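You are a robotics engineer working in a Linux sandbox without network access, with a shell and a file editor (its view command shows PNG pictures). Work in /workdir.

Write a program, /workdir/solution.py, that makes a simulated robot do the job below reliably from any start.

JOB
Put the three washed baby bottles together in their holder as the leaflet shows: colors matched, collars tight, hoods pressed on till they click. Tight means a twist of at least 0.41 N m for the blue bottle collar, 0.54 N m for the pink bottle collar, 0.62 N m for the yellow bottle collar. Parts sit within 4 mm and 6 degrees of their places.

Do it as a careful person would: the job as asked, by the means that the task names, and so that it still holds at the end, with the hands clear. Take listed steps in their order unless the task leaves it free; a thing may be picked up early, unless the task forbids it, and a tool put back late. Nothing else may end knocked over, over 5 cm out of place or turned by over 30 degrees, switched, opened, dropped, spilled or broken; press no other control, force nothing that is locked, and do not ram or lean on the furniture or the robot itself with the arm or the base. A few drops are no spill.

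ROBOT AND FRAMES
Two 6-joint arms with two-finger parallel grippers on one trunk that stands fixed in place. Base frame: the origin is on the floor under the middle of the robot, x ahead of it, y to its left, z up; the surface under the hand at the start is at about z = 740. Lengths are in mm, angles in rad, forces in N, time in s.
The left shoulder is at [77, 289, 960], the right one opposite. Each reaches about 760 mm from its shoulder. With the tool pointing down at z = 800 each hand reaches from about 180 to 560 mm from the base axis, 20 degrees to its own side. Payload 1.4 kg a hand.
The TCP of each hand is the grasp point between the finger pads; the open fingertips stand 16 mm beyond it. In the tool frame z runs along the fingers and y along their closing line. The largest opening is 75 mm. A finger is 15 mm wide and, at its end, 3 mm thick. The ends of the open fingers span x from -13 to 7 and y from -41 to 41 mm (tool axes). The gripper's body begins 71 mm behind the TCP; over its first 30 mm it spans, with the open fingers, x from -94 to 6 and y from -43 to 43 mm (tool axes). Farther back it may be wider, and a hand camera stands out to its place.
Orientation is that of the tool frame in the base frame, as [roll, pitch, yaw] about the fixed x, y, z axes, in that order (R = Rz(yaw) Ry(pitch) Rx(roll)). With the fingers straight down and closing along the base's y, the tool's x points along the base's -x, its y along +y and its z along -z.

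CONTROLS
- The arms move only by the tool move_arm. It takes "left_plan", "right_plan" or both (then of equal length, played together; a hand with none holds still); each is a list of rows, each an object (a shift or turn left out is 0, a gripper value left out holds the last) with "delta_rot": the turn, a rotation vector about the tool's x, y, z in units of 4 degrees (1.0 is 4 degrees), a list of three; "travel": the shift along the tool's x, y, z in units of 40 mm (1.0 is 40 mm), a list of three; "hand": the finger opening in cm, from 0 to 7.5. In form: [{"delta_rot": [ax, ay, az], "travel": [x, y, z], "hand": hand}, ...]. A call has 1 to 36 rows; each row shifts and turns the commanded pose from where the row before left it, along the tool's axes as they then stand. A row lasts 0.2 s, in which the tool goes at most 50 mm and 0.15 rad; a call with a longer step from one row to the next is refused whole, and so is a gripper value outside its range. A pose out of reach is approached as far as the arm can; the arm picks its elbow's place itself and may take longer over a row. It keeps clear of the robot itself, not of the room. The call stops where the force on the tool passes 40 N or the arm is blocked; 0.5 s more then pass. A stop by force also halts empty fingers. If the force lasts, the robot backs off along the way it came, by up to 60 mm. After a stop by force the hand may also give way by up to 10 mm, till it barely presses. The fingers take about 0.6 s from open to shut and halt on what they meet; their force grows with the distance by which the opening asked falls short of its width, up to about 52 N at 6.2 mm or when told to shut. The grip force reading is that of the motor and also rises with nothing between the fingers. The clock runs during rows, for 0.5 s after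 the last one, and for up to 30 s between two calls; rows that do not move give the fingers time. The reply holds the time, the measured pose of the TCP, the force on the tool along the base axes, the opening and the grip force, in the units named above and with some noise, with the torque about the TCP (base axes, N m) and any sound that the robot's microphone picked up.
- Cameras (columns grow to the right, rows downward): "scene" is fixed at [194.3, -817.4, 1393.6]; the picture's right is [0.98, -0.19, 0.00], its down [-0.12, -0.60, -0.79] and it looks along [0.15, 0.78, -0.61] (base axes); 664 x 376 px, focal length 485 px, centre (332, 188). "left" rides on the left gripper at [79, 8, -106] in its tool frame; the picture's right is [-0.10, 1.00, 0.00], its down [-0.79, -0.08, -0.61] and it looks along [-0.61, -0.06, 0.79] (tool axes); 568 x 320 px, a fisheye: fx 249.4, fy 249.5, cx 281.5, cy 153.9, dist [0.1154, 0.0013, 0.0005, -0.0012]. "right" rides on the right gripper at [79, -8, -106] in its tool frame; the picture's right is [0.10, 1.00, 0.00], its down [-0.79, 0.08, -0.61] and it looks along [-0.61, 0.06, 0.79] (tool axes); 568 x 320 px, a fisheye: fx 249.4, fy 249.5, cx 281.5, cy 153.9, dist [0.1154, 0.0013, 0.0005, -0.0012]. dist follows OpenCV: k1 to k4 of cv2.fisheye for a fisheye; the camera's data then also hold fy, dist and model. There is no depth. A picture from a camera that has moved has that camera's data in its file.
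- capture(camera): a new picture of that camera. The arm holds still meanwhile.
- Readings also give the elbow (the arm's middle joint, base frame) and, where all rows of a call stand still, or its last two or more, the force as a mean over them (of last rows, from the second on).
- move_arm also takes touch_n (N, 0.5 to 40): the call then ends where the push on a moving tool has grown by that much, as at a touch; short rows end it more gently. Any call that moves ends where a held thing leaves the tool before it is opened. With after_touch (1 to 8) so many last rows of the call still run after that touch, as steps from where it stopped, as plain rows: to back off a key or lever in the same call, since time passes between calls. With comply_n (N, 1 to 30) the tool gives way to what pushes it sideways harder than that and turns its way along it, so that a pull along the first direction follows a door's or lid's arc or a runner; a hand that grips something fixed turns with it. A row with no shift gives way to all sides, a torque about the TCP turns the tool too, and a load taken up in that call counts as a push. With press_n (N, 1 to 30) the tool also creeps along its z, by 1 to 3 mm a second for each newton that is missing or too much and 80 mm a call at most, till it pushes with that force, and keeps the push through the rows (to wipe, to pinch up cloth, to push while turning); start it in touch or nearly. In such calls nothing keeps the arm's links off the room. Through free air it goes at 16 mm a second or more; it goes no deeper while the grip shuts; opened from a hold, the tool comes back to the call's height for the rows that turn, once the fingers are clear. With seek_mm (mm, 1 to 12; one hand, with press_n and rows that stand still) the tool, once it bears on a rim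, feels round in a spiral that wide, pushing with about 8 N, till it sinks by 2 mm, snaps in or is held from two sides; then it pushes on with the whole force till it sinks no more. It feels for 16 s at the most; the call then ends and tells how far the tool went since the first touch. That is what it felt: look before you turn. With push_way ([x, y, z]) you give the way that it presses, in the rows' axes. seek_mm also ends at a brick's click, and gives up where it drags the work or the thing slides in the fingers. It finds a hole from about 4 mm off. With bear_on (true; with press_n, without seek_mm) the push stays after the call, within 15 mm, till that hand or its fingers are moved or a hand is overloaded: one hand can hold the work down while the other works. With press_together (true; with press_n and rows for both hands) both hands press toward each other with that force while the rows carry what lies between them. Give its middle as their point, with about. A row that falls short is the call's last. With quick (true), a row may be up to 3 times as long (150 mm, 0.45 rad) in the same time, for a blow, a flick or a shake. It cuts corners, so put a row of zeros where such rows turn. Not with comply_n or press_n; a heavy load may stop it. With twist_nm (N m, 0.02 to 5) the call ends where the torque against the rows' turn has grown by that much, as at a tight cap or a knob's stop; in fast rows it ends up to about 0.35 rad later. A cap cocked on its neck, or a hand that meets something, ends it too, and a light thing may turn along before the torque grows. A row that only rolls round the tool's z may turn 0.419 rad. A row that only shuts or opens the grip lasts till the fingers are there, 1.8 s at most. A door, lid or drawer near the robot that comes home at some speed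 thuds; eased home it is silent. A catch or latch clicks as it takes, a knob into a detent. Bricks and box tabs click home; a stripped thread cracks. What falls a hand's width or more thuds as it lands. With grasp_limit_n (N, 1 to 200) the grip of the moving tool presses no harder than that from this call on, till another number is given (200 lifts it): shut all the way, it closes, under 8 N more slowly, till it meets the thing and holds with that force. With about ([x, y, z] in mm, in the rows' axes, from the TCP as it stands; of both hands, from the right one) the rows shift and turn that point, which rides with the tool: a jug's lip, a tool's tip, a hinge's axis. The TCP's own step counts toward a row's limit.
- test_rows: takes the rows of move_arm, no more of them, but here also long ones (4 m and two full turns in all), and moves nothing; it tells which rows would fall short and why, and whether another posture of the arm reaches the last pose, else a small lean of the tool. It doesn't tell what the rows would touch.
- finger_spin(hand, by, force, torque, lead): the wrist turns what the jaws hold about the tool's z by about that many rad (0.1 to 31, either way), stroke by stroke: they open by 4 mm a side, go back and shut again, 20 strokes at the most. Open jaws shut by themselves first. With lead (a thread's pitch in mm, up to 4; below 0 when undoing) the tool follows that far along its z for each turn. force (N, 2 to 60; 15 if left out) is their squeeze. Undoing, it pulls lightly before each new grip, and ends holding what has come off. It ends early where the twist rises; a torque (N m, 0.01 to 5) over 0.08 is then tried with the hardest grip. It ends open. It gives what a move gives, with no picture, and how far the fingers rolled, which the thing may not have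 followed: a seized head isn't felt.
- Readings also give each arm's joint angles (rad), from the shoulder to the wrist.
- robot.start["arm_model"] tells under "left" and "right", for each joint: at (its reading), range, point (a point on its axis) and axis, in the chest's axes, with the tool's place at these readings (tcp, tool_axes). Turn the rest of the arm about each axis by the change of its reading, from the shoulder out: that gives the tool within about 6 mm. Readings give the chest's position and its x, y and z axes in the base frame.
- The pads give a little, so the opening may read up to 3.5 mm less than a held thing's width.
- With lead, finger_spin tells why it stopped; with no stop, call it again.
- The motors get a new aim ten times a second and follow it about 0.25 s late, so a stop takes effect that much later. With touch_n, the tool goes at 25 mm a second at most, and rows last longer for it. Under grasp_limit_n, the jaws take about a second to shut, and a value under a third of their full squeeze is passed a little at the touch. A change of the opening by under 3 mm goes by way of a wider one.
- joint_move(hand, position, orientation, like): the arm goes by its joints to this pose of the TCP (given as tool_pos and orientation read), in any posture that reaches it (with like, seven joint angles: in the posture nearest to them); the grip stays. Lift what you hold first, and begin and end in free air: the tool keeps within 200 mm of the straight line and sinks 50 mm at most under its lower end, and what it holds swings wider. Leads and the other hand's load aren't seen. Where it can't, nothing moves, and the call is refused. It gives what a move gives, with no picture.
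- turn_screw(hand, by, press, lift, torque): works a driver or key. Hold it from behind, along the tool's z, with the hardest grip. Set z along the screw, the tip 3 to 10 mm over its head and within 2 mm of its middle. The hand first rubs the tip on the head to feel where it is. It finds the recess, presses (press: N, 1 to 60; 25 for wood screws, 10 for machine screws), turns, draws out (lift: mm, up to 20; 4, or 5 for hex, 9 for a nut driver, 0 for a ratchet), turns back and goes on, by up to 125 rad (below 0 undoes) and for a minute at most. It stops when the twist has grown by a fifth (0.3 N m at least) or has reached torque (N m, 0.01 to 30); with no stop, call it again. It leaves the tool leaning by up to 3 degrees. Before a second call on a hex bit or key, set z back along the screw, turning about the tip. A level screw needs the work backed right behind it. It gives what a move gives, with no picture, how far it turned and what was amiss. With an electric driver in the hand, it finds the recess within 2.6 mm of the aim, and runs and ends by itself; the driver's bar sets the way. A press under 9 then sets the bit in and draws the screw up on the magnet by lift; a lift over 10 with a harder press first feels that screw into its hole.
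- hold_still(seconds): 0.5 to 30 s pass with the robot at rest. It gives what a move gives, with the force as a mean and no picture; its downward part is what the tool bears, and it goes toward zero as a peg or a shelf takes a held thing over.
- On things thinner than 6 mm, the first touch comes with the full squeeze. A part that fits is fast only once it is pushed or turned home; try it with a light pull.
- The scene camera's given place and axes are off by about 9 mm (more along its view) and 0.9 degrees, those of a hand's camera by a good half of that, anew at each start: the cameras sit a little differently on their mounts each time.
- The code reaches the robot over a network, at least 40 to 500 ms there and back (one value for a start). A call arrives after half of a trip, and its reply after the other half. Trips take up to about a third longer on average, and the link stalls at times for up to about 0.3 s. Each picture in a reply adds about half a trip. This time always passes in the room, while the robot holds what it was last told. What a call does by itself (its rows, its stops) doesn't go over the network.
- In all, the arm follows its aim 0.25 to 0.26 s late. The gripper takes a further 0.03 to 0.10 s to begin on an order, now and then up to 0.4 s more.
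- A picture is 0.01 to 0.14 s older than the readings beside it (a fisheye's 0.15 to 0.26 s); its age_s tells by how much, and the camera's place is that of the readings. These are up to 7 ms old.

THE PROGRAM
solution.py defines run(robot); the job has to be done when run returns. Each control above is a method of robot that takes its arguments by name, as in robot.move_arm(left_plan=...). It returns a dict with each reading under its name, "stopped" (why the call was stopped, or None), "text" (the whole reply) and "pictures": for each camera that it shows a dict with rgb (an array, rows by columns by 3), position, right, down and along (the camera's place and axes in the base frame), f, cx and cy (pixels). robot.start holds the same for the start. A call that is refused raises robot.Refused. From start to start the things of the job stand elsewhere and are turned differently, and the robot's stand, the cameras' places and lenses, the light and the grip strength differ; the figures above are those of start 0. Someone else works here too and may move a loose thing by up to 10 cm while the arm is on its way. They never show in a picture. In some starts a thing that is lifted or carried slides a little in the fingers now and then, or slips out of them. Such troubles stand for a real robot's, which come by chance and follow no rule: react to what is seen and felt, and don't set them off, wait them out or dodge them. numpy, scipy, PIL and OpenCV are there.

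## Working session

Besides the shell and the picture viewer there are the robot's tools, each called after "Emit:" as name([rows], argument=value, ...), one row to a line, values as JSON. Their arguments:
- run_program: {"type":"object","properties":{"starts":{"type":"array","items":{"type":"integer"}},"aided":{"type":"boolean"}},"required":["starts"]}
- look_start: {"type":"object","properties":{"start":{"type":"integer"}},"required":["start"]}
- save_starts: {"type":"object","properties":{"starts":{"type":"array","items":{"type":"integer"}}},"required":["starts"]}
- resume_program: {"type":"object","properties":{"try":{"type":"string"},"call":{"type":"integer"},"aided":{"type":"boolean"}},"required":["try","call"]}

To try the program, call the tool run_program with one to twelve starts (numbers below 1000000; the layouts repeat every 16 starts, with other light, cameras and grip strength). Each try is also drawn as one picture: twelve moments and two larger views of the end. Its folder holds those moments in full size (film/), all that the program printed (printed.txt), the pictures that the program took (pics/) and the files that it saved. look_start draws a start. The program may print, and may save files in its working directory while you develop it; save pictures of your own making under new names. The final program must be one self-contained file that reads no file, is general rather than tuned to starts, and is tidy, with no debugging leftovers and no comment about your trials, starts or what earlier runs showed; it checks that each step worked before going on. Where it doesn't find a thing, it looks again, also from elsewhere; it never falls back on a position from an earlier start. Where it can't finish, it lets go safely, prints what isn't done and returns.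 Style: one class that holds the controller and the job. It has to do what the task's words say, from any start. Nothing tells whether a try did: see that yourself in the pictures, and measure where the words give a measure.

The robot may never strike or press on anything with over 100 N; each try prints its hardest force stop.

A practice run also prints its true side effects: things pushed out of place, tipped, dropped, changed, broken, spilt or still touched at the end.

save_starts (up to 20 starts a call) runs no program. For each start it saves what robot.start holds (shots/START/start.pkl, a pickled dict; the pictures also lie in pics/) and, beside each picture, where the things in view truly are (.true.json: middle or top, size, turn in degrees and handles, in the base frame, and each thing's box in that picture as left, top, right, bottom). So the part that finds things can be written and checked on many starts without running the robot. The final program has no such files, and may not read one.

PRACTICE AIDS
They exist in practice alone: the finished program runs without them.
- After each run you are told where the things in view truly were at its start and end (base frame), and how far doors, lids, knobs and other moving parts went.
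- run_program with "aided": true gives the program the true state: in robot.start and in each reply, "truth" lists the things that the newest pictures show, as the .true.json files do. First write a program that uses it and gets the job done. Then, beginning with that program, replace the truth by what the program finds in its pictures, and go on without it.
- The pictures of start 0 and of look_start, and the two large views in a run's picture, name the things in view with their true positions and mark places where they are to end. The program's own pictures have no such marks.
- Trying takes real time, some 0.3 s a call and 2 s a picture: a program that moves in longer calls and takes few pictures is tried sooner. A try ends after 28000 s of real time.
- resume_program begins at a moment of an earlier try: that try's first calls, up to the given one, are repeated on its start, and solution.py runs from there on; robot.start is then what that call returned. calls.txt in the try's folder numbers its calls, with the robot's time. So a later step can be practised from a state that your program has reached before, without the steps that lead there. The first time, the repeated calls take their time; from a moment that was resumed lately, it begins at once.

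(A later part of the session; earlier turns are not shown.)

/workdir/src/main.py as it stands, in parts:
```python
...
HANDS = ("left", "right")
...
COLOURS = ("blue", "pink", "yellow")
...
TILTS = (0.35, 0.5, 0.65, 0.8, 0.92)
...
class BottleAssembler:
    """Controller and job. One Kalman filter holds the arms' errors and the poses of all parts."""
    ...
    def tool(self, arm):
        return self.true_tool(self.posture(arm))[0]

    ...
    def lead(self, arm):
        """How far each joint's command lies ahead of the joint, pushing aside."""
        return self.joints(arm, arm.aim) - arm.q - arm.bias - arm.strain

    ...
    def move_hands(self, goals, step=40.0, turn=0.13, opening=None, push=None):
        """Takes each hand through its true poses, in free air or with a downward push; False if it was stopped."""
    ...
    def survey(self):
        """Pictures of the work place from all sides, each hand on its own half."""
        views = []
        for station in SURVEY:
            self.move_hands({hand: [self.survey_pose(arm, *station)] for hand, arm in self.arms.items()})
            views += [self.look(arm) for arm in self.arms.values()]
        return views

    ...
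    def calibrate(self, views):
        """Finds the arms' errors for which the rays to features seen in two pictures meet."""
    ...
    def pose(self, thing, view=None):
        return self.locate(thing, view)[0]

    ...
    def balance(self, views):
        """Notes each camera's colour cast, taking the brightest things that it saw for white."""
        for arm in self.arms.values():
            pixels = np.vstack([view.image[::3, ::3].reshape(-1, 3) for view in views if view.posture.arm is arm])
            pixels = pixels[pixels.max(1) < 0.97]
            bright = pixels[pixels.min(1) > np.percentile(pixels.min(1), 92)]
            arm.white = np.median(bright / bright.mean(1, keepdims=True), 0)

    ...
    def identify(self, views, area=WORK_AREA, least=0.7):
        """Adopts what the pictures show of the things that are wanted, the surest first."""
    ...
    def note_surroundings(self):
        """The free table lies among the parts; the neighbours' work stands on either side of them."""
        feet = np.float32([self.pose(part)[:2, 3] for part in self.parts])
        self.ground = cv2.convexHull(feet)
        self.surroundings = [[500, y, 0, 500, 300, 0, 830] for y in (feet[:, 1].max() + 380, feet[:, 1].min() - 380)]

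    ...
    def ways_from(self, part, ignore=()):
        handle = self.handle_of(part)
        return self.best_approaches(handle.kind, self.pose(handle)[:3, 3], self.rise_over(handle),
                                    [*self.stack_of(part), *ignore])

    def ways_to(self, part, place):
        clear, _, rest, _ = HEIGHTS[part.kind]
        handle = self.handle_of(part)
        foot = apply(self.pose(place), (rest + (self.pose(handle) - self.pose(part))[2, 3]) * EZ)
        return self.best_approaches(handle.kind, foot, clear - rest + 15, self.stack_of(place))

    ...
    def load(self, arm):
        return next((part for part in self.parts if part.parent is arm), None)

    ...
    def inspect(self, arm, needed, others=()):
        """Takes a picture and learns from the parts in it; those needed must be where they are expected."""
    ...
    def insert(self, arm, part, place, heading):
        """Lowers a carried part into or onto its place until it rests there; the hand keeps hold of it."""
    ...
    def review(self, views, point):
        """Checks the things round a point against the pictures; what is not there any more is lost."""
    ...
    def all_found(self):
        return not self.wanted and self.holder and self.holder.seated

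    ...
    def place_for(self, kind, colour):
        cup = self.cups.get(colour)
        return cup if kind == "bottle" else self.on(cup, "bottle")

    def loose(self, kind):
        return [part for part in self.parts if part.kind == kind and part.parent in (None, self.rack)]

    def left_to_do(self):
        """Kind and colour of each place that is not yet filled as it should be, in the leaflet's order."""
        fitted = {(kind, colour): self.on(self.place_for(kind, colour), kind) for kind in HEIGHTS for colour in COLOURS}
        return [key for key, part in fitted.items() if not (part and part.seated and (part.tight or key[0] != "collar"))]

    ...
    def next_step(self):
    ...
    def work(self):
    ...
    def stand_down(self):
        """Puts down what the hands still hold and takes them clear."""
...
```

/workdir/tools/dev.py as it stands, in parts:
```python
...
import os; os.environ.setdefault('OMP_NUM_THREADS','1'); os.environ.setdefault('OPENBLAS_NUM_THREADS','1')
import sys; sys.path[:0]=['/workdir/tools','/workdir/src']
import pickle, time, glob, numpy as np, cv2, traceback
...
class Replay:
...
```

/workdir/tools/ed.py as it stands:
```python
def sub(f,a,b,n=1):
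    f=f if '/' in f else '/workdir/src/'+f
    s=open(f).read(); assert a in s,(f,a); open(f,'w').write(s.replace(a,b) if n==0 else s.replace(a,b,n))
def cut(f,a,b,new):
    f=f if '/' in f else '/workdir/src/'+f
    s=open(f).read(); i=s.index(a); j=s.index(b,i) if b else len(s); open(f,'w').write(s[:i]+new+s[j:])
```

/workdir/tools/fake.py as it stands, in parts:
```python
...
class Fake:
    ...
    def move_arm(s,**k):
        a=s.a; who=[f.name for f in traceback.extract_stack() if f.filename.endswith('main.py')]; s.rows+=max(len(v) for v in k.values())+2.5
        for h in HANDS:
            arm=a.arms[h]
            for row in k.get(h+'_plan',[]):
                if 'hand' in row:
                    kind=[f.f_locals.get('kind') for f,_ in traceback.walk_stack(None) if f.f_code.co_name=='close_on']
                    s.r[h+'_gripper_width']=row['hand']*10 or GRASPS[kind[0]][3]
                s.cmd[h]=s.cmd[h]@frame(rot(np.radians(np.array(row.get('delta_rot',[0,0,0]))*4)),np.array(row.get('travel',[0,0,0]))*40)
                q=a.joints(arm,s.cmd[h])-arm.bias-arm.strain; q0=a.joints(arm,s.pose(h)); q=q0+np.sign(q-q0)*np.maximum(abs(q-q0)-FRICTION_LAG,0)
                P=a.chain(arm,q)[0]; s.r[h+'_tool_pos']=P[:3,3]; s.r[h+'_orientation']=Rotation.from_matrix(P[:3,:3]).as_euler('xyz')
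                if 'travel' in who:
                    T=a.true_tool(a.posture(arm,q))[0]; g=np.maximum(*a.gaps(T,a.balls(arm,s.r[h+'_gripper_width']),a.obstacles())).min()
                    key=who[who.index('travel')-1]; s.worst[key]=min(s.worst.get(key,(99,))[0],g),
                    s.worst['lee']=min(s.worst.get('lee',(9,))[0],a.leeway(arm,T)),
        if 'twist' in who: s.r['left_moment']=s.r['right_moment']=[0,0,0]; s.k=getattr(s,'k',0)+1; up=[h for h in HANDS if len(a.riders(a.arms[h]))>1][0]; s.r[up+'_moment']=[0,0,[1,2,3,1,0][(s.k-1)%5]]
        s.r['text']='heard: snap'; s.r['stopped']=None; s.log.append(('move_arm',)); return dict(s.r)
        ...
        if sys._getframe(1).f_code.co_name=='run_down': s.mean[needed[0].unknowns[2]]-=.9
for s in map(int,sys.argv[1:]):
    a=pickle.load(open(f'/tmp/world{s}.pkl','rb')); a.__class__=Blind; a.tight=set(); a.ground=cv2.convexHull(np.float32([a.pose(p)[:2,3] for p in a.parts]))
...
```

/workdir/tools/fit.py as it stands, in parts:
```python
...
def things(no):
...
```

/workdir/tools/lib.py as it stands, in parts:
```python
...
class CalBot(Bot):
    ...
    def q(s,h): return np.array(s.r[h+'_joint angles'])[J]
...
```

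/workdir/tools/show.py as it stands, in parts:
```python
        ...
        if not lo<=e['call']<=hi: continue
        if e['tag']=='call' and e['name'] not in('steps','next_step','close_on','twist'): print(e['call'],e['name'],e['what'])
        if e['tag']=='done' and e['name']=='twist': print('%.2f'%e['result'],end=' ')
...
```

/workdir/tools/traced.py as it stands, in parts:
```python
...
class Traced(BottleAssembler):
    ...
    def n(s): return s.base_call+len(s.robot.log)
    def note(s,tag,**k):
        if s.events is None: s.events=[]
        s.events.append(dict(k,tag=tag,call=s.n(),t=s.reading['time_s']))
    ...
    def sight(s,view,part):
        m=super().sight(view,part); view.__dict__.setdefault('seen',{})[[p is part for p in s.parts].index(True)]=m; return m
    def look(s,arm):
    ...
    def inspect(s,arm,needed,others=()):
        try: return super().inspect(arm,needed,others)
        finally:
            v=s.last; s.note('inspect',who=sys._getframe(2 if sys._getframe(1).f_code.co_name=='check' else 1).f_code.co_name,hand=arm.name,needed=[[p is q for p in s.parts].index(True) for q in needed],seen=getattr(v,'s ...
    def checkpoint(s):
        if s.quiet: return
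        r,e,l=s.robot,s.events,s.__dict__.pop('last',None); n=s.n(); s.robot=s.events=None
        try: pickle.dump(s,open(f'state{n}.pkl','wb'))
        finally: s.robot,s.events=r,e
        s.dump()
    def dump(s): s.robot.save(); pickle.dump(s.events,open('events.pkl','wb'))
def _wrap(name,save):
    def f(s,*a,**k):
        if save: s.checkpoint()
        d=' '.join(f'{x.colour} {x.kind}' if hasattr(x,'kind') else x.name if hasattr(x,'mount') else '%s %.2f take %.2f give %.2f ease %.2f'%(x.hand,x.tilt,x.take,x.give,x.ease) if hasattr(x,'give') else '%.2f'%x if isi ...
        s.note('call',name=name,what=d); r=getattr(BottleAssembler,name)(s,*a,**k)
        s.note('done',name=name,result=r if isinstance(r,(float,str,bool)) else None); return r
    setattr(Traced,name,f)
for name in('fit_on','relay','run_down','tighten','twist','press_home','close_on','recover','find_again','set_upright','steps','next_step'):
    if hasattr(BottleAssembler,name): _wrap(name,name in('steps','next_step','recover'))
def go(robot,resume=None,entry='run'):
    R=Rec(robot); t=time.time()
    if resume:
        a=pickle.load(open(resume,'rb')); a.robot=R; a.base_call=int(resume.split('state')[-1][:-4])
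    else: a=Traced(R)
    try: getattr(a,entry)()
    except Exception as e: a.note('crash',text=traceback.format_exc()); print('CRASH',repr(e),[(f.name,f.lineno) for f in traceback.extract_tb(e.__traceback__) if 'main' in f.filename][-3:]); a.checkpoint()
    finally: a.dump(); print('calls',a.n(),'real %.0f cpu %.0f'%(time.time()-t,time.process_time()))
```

```bash
cd /workdir && cat > /tmp/e4.py <<'E'
import sys; sys.path.insert(0,'/workdir/tools')
from ed import *
T='/workdir/tools/traced.py'
cut(T,"for name in('fit_on'","def go(","""for name in('fetch','fit_on','set_down','run_down','tighten','twist','press_home','close_on','find_again','get_clear','check_all','lose','next_step','set_upright','look_everywhere'):
    if hasattr(BottleAssembler,name): _wrap(name,name=='next_step')
""")
sub(T,"    try: getattr(a,entry)()","    main.print=lambda t:(a.note('say',text=t),print(a.n(),t))\n    try: getattr(a,entry)()")
sub(T,"[[p is part for p in s.parts].index(True)]=m","[id(part)]=m")
sub(T,"needed=[[p is q for p in s.parts].index(True) for q in needed],seen=getattr(v,'seen',{})","needed=[s.parts.index(q) for q in needed],seen={i:v.seen[id(p)] for i,p in enumerate(s.parts) if id(p) in getattr(v,'seen',{})}")
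sub(T,"        try: return super().inspect(arm,needed,others)\n        finally:\n            v=s.last; s.note(","        n=s.n()\n        try: return super().inspect(arm,needed,others)\n        finally:\n          if s.n()>n:\n            v=s.last; s.note(")
sub(T,"    def checkpoint(s):","""    def move_hands(s,goals,**k):
        r=super().move_hands(goals,**k)
        s.note('move',who=[f.name for f in traceback.extract_stack() if f.filename.endswith('main.py') and f.name!='move'][-1],push=k.get('push'),
               **{h:dict(miss=(s.tool(s.arms[h])-g[-1])[:3,3],lead=s.lead(s.arms[h]),q=s.arms[h].q,play=s.arms[h].play,load=s.load(s.arms[h]) and (s.load(s.arms[h]).kind,s.load(s.arms[h]).colour,s.pose(s.load(s.arms[h])),h)) for h,g in goals.items()},truth=s.reading.get('truth'))
        return r
    def checkpoint(s):""")
sub(T,"        if s.quiet: return\n","        if s.quiet or s.n()==getattr(s,'saved',0): return\n        s.saved=s.n()\n")
sub(T,"def go(robot,resume=None,entry='run'):","def finish(a):\n    try: a.work()\n    except (Mishap,Unfinished) as e: main.print('Stopped: %s'%e)\n    a.stand_down(); main.print(str(a.left_to_do()))\nTraced.finish=finish\ndef go(robot,resume=None,entry='run'):")
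sub('/workdir/tools/show.py',"not in('steps','next_step','close_on','twist')","not in('next_step','close_on','twist')")
F='/workdir/tools/fake.py'
sub(F,"kind=[f.f_locals.get('kind') for","kind=[f.f_locals.get('part').kind for")
cut(F,"for s in map(",None,"""    def review(s,views,point): pass
    def look(s,arm): s.robot.log.append(('capture',))
for s in map(int,sys.argv[1:]):
    a=pickle.load(open(f'/tmp/world{s}.pkl','rb')); a.__class__=Blind
    a.robot=Fake(a); t=time.process_time()
    try: a.work(); a.stand_down()
    except Exception as e: print(s,repr(e),[(f.name,f.lineno) for f in traceback.extract_tb(e.__traceback__)][-3:])
    C=lambda n:[e['what'] for e in a.events if e.get('name')==n and e['tag']=='call']
    print(s,a.left_to_do(),'calls',len(a.robot.log),'sim s %.0f'%(a.robot.rows*.2),'cpu %.0f'%(time.process_time()-t),{k:round(float(v[0]),2) for k,v in a.robot.worst.items()},C('set_down'),'hard',[w for w in C('fetch') if float(w.split()[-1])<.35],len(C('fit_on')))
""")
open('/workdir/tools/world.py','w').write('''"""recorded surveys -> /tmp/worldS.pkl (and /tmp/fitS.pkl with the views)"""
from dev import *
from main import *
from fit import things
for s in map(int,sys.argv[1:]):
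    R=Replay(glob.glob(f'/workdir/runs/02[01]_start{s}')[0]); a=BottleAssembler(R); V=a.survey(); t=time.process_time(); a.calibrate(V); a.robot=None; t1=time.process_time()
    a.balance(V); ms=[]; ad=a.adopt; a.adopt=lambda f:(ms.append(f.merit),ad(f)); a.identify(V); del a.adopt; miss=dict(a.wanted)
    if miss: a.identify(V,least=.5)
    a.note_surroundings(); TH=things(s); P=[q for q in a.parts]
    A=np.array([a.pose(q)[:3,3] for q in P]); B=np.array([min((p for k,p,nm in TH if k==q.kind and (q.colour not in COLOURS or k=='cup' or q.colour in nm)),key=lambda p:norm(p-x)) for q,x in zip(P,A)]); E=A-B
    print(s,'cpu %.0f %.0f'%(t1-t,time.process_time()-t1),miss,bool(a.all_found()),'min merit %.2f'%min(ms),'gauge',E.mean(0),'max',abs(E-E.mean(0)).max(0),flush=True)
    pickle.dump(a,open(f'/tmp/world{s}.pkl','wb')); pickle.dump((a,V),open(f'/tmp/fit{s}.pkl','wb'))
''')
E
python /tmp/e4.py; rm /tmp/cal*.pkl; export PYTHONWARNINGS=ignore; (python tools/world.py 0 2 4 6 8 10 12 14 > /tmp/w0.txt 2>&1 & python tools/world.py 1 3 5 7 9 11 13 15 > /tmp/w1.txt 2>&1; wait); cat /tmp/w0.txt /tmp/w1.txt
```

```text
0 cpu 3 38 {} True min merit 0.87 gauge [-2.11 -1.31 -0.03] max [1.6 1.  0.3]
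2 cpu 3 45 {} True min merit 0.86 gauge [-2.29  0.32 -0.02] max [1.59 1.07 0.39]
4 cpu 3 39 {} True min merit 0.88 gauge [-3.47 -1.06 -0.04] max [1.25 1.72 0.44]
6 cpu 4 46 {('nipple', 'amber'): 1} True min merit 0.87 gauge [-4.49 -1.77 -0.04] max [1.1  1.49 0.42]
8 cpu 4 33 {} True min merit 0.87 gauge [-1.43  1.69 -0.02] max [0.97 1.34 0.3 ]
10 cpu 3 36 {} True min merit 0.87 gauge [-2.55  1.36  0.01] max [0.75 0.94 0.2 ]
12 cpu 3 36 {} True min merit 0.86 gauge [-1.43  3.34 -0.  ] max [2.03 1.52 0.55]
14 cpu 4 37 {} True min merit 0.88 gauge [-1.94  2.71 -0.01] max [1.47 1.16 0.29]
1 cpu 3 39 {} True min merit 0.85 gauge [-2.46  1.86  0.01] max [1.72 1.49 0.26]
3 cpu 4 43 {} True min merit 0.86 gauge [-1.41  1.13 -0.03] max [1.01 1.33 0.31]
5 cpu 4 35 {} True min merit 0.85 gauge [-4.14 -4.33 -0.02] max [0.59 2.57 0.36]
7 cpu 4 35 {} True min merit 0.90 gauge [-0.68 -1.61 -0.01] max [1.57 0.72 0.3 ]
9 cpu 4 39 {} True min merit 0.80 gauge [-3.11  4.33 -0.02] max [1.71 1.69 0.23]
11 cpu 3 39 {} True min merit 0.91 gauge [-2.07 -2.65 -0.03] max [1.93 1.41 0.36]
13 cpu 4 38 {} True min merit 0.87 gauge [-1.88  0.77 -0.01] max [0.89 0.82 0.23]
15 cpu 4 38 {} True min merit 0.93 gauge [-1.3   1.36 -0.03] max [1.32 0.75 0.5 ]
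```

```bash
cd /workdir && export PYTHONWARNINGS=ignore; (timeout 560 python tools/fake.py 0 2 4 6 8 10 12 14 > /tmp/w0.txt 2>&1 & timeout 560 python tools/fake.py 1 3 5 7 9 11 13 15 > /tmp/w1.txt 2>&1; wait); cat /tmp/w0.txt /tmp/w1.txt | cut -c1-600
```

```text
0 [] calls 470 sim s 821 cpu 25 {'park': 11.49, 'lee': 0.04, 'reach_for': 6.12, 'insert': 5.42, 'tighten': 12.44, 'twist_tight': 38.79, 'look_from': 12.01} [] hard ['amber nipple yellow bottle right 0.80 take 1.37 give 0.25 ease 0.28'] 18
2 [] calls 512 sim s 808 cpu 23 {'park': 39.64, 'lee': 0.03, 'reach_for': 5.96, 'insert': 2.37, 'tighten': 7.96, 'twist_tight': 39.99, 'look_from': 12.26} [] hard ['pink bottle pink cup right 0.92 take 0.63 give 0.07 ease 0.33', 'amber nipple pink bottle right 0.80 take 0.50 give 0.22 ease 0.16'] 18
4 [] calls 459 sim s 796 cpu 18 {'park': 41.03, 'lee': 0.03, 'reach_for': 8.19, 'insert': 8.23, 'tighten': 13.15, 'twist_tight': 40.46, 'look_from': 12.31} [] hard [] 18
6 [] calls 568 sim s 954 cpu 24 {'park': 12.45, 'lee': 0.03, 'reach_for': 5.92, 'insert': 10.64, 'tighten': 14.13, 'twist_tight': 40.26, 'set_down': 39.78, 'look_from': 12.3} ['right blue hood '] hard ['amber nipple yellow bottle left 0.92 take -0.16 give -0.26 ease 0.18'] 19
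8 [] calls 480 sim s 837 cpu 29 {'park': 11.15, 'lee': 0.02, 'reach_for': 7.39, 'set_down': 13.97, 'insert': 2.66, 'tighten': 13.42, 'twist_tight': 40.62, 'look_from': 12.39} ['right amber nipple '] hard ['amber nipple pink cup right 0.80 take 0.42 give 0.32 ease 0.22', 'yellow bottle yellow cup right 0.92 take 0.77 give 0.38 ease 0.25'] 18
10 [] calls 504 sim s 856 cpu 32 {'park': 12.73, 'lee': 0.03, 'reach_for': -4.73, 'set_down': 19.41, 'insert': -6.19, 'tighten': 13.46, 'twist_tight': 47.44, 'look_from': 99.0} ['right amber nipple '] hard ['amber nipple yellow bottle right 0.80 take 1.20 give 0.38 ease -0.43'] 18
Trying again: the amber nipple does not go in.
Trying again: the amber nipple does not go in.
Trying again: the amber nipple does not go in.
Trying again: the amber nipple does not go in.
Trying again: the amber nipple does not go in.
Trying again: the amber nipple does not go in.
Trying again: the amber nipple does not go in.
Trying again: the amber nipple does not go in.
Trying again: the amber nipple does not go in.
Trying again: the amber nipple does not go in.
Trying again: the amber nipple does not go in.
Trying again: the amber nipple does not go in.
Trying again: the amber nipple does not go in.
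Trying again: the amber nipple does not go in.
Trying again: the amber nipple does not go in.
Trying again: the amber nipple does not go in.
12 [('nipple', 'yellow'), ('collar', 'blue'), ('collar', 'pink'), ('collar', 'yellow'), ('hood', 'blue'), ('hood', 'pink'), ('hood', 'yellow')] calls 725 sim s 829 cpu 21 {'park': 12.73, 'lee': 0.03, 'reach_for': 7.77, 'insert': 8.91, 'set_down': 10.01} ['left amber nipple '] hard ['amber nipple yellow bottle left 0.80 take -1.16 give -0.76 ease 0.28'] 24
14 [] calls 492 sim s 865 cpu 29 {'park': 12.77, 'lee': 0.03, 'reach_for': 7.96, 'set_down': 21.18, 'insert': 0.67, 'tighten': 13.97, 'twist_tight': 48.32, 'look_from': 12.03} ['left amber nipple '] hard [] 18
1 [] calls 482 sim s 832 cpu 28 {'park': 11.33, 'lee': 0.03, 'reach_for': 8.0, 'set_down': 23.49, 'insert': 1.86, 'tighten': 13.46, 'twist_tight': 47.84, 'look_from': 97.81} ['left amber nipple '] hard [] 18
3 [] calls 476 sim s 837 cpu 22 {'park': 12.1, 'lee': 0.03, 'reach_for': 7.91, 'insert': 9.25, 'tighten': 10.76, 'twist_tight': 39.12, 'look_from': 12.0} [] hard [] 18
5 [] calls 477 sim s 854 cpu 20 {'park': 13.02, 'lee': -0.01, 'reach_for': 7.99, 'insert': 3.0, 'tighten': 14.04, 'twist_tight': 48.42, 'look_from': 99.0} [] hard [] 18
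7 [] calls 477 sim s 834 cpu 23 {'park': 12.05, 'lee': 0.03, 'reach_for': 7.94, 'insert': 3.0, 'tighten': 14.1, 'twist_tight': 48.11, 'look_from': 12.3} [] hard [] 18
9 [] calls 500 sim s 857 cpu 25 {'park': 11.76, 'lee': 0.03, 'reach_for': 6.45, 'insert': 3.67, 'tighten': 12.9, 'twist_tight': 48.85, 'look_from': 98.63} [] hard [] 18
11 [] calls 482 sim s 854 cpu 26 {'park': 12.08, 'lee': 0.03, 'reach_for': 8.65, 'insert': 2.87, 'tighten': 13.4, 'twist_tight': 48.52, 'look_from': 12.28} [] hard [] 18
13 [] calls 477 sim s 829 cpu 25 {'park': 11.41, 'lee': 0.03, 'reach_for': 7.92, 'insert': 6.3, 'tighten': 13.14, 'twist_tight': 48.19, 'look_from': 97.67} [] hard [] 18
15 [('hood', 'pink')] calls 1336 sim s 1888 cpu 142 {'park': 12.83, 'lee': 0.03, 'reach_for': 6.41, 'insert': 2.45, 'set_down': 21.44, 'tighten': 14.27, 'twist_tight': 48.51} ['left amber nipple ', 'left pink hood ', 'left pink hood ', 'left pink hood ', 'left pink hood ', 'left pink hood ', 'left pink hood ', 'left pink hood ', 'left pink hood ', 'left pink hood ', 'left pink hood ', 'left pink hood ', 'left pink hood ', 'left pink hood ', 'left pink hood ', 'left pink hood ', 'left pink hood ', 'left pink hood ', 'left pink hood ', 'left pink hood ', 'left pink hood ', 'left pink hood ', 'le
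```

```bash
cd /workdir && export PYTHONWARNINGS=ignore; cat > /tmp/t3.py <<'E'
import sys; sys.path.insert(0,'/workdir/tools'); sys.argv=sys.argv[:1]
from fake import *
def run(s,stop):
    a=pickle.load(open(f'/tmp/world{s}.pkl','rb')); a.__class__=Blind; a.robot=Fake(a)
    while not stop(a): a.next_step()
    return a
def tab(w): return {h:[round(w[h,t][0],2) for t in TILTS] for h in HANDS}
a=run(15,lambda a:len(a.left_to_do())==1)
for p in a.parts:
    if p.kind in('cup','hood'): print(p.colour,p.kind,a.pose(p)[:3,3])
h=a.loose('hood')[0]; print(tab(a.ways_from(h)),tab(a.ways_to(h,a.place_for('hood','pink'))))
a=run(10,lambda a:1)
for p in a.parts: print(p.colour,p.kind,a.pose(p)[:2,3].round(),end='; ')
print(a.pose(a.rack)[:2])
for h in a.loose('nipple'): print(a.pose(h)[:2,3],tab(a.ways_from(h)))
a=run(10,lambda a:len(a.left_to_do())==7)
for h in a.loose('nipple'): print(a.pose(h)[:2,3],tab(a.ways_from(h)),tab(a.ways_to(h,a.place_for('hood','yellow'))))
E
python /tmp/t3.py
```

```text
blue hood [614.43 104.23 853.2 ]
pink hood [479.84 -79.4  740.01]
yellow hood [640.7  -70.69 853.09]
blue cup [614.45 103.79 739.48]
pink cup [627.63  16.77 739.48]
yellow cup [640.79 -70.22 739.47]
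{'left': [np.float64(-1.06), np.float64(1.0), np.float64(0.99), np.float64(1.0), np.float64(0.13)], 'right': [np.float64(0.45), np.float64(0.37), np.float64(0.95), np.float64(1.0), np.float64(0.13)]} {'left': [np.float64(-1.07), np.float64(-1.07), np.float64(-1.07), np.float64(-0.14), np.float64(0.77)], 'right': [np.float64(-1.07), np.float64(-1.07), np.float64(-1.07), np.float64(-1.05), np.float64(0.88)]}
blue bottle [520. 244.]; pink bottle [606. 212.]; green vent [ 552. -219.]; pink hood [412. -90.]; green vent [ 496. -233.]; blue collar [345. -48.]; pink collar [328. 113.]; green vent [ 608. -206.]; blue hood [ 374. -204.]; yellow bottle [395. 199.]; amber nipple [404. 106.]; amber nipple [444.  41.]; yellow hood [ 284. -130.]; yellow collar [347.  22.]; amber nipple [625. -40.]; blue cup [527.  69.]; pink cup [533. -18.]; yellow cup [ 540. -106.]; [[   0.97   -0.23    0.    551.8 ]
 [   0.23    0.97    0.   -219.23]]
[403.59 106.3 ] {'left': [np.float64(0.99), np.float64(0.96), np.float64(1.0), np.float64(0.96), np.float64(0.19)], 'right': [np.float64(0.97), np.float64(0.98), np.float64(0.94), np.float64(0.98), np.float64(0.19)]}
[443.7  40.5] {'left': [np.float64(1.0), np.float64(1.0), np.float64(1.0), np.float64(0.76), np.float64(0.18)], 'right': [np.float64(1.0), np.float64(1.0), np.float64(1.0), np.float64(0.64), np.float64(0.18)]}
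[624.84 -40.32] {'left': [np.float64(-1.07), np.float64(-1.07), np.float64(-1.07), np.float64(0.31), np.float64(0.0)], 'right': [np.float64(-1.07), np.float64(-1.07), np.float64(0.71), np.float64(0.96), np.float64(-0.01)]}
[620.75 -27.92] {'left': [np.float64(-1.07), np.float64(-1.07), np.float64(-1.07), np.float64(-1.07), np.float64(-0.78)], 'right': [np.float64(-1.07), np.float64(-1.07), np.float64(-0.56), np.float64(-0.43), np.float64(-0.7)]} {'left': [np.float64(-1.07), np.float64(-1.07), np.float64(-1.07), np.float64(0.9), np.float64(1.0)], 'right': [np.float64(1.0), np.float64(1.0), np.float64(1.0), np.float64(1.0), np.float64(1.0)]}
```

```bash
cd /workdir; ls src tools runs; wc -l src/*.py; cat solution.py | head -20
```

```text
runs:
002_start1
003_start0
004_start0
004_start5
005_start0
006_start0
007_start0
008_start0
009_start0
010_start0
011_start0
012_start0
013_start0
014_start0
015_start0
016_start7
017_start0
017_start5
018_start0
019_start0
020_start0
020_start12
020_start2
020_start6
020_start7
020_start9
021_start1
021_start10
021_start11
021_start13
021_start14
021_start15
021_start3
021_start4
021_start5
021_start8
022_start16
022_start18
022_start20
022_start24
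023_start24
024_start24
025_start24

src:
__pycache__
a_const.py
a_head.py
a_init.py
b_kin.py
c_motion.py
d_pictures.py
e_parts.py
f_search.py
g_plan.py
h_handle.py
i_job.py
main.py

tools:
__pycache__
ba.py
build.py
cal.py
dev.py
ed.py
evalfit.py
evalplan.py
evalsearch.py
fake.py
fit.py
lag.py
lib.py
montage.py
shots.py
show.py
stiff.py
traced.py
world.py
    68 src/a_const.py
   125 src/a_head.py
    49 src/a_init.py
   113 src/b_kin.py
   118 src/c_motion.py
   122 src/d_pictures.py
   243 src/e_parts.py
   205 src/f_search.py
   149 src/g_plan.py
   280 src/h_handle.py
   223 src/i_job.py
  1697 src/main.py
  3392 total
import sys; sys.path.insert(0,'/workdir/tools')
from traced import *
np.set_printoptions(precision=0)
def run(robot):
    R=Rec(robot); a=pickle.load(open('/workdir/runs/022_start24/state58.pkl','rb')); a.robot=R; arm=a.arms['right']; b=a.riders(arm)[1]
    def tr(r): return np.array([(t['centre']) for t in r.get('truth',[]) if 'pink' in t['name'] and 'baby' in t['name']][0])
    a.take_reading(R.hold_still(seconds=1.5)); off=tr(a.reading)-apply(a.pose(b),52.5*EZ); out=[]
    def go(q1,n,name,smooth=True):
        q0=a.joints(arm,arm.aim); s=np.arange(1,n+1)/n
        if smooth: s=s-np.sin(2*np.pi*s)/2/np.pi
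        a.send({'right':[a.chain(arm,q0+(q1-q0)*x)[0] for x in s]}); q=arm.q; m=apply(a.pose(b),52.5*EZ)+off
        S=[tr(a.reading)]+[tr(R.test_rows(right_plan=[{'travel':[0,0,0]}])) for i in range(15)]
        a.take_reading(R.hold_still(seconds=1.5)); e=tr(a.reading)
        print(name,n,'dq',(arm.q-q)*1000,'e0',S[0]-m,'z',np.array(S)[::3,2]-e[2],'end',e-off-apply(a.pose(b),52.5*EZ),'F',a.read(arm,'contact_force'))
    Q=lambda j2,j3,pitch=2.6:np.array([.386,j2,j3,pitch-j2-j3,1.58,0])
    go(Q(.93,.88),5,'start')
    for n in (3,6,10):
        go(Q(1.03,.48),n,'far up'); go(Q(.93,.88),n,'far down')
    go(Q(.53,.88),3,'j2 up'); go(Q(.93,.88),3,'j2 down')
    go(Q(.62,1.3),5,'mid'); go(Q(.72,.9),3,'mid up'); go(Q(.62,1.3),3,'mid down')
```

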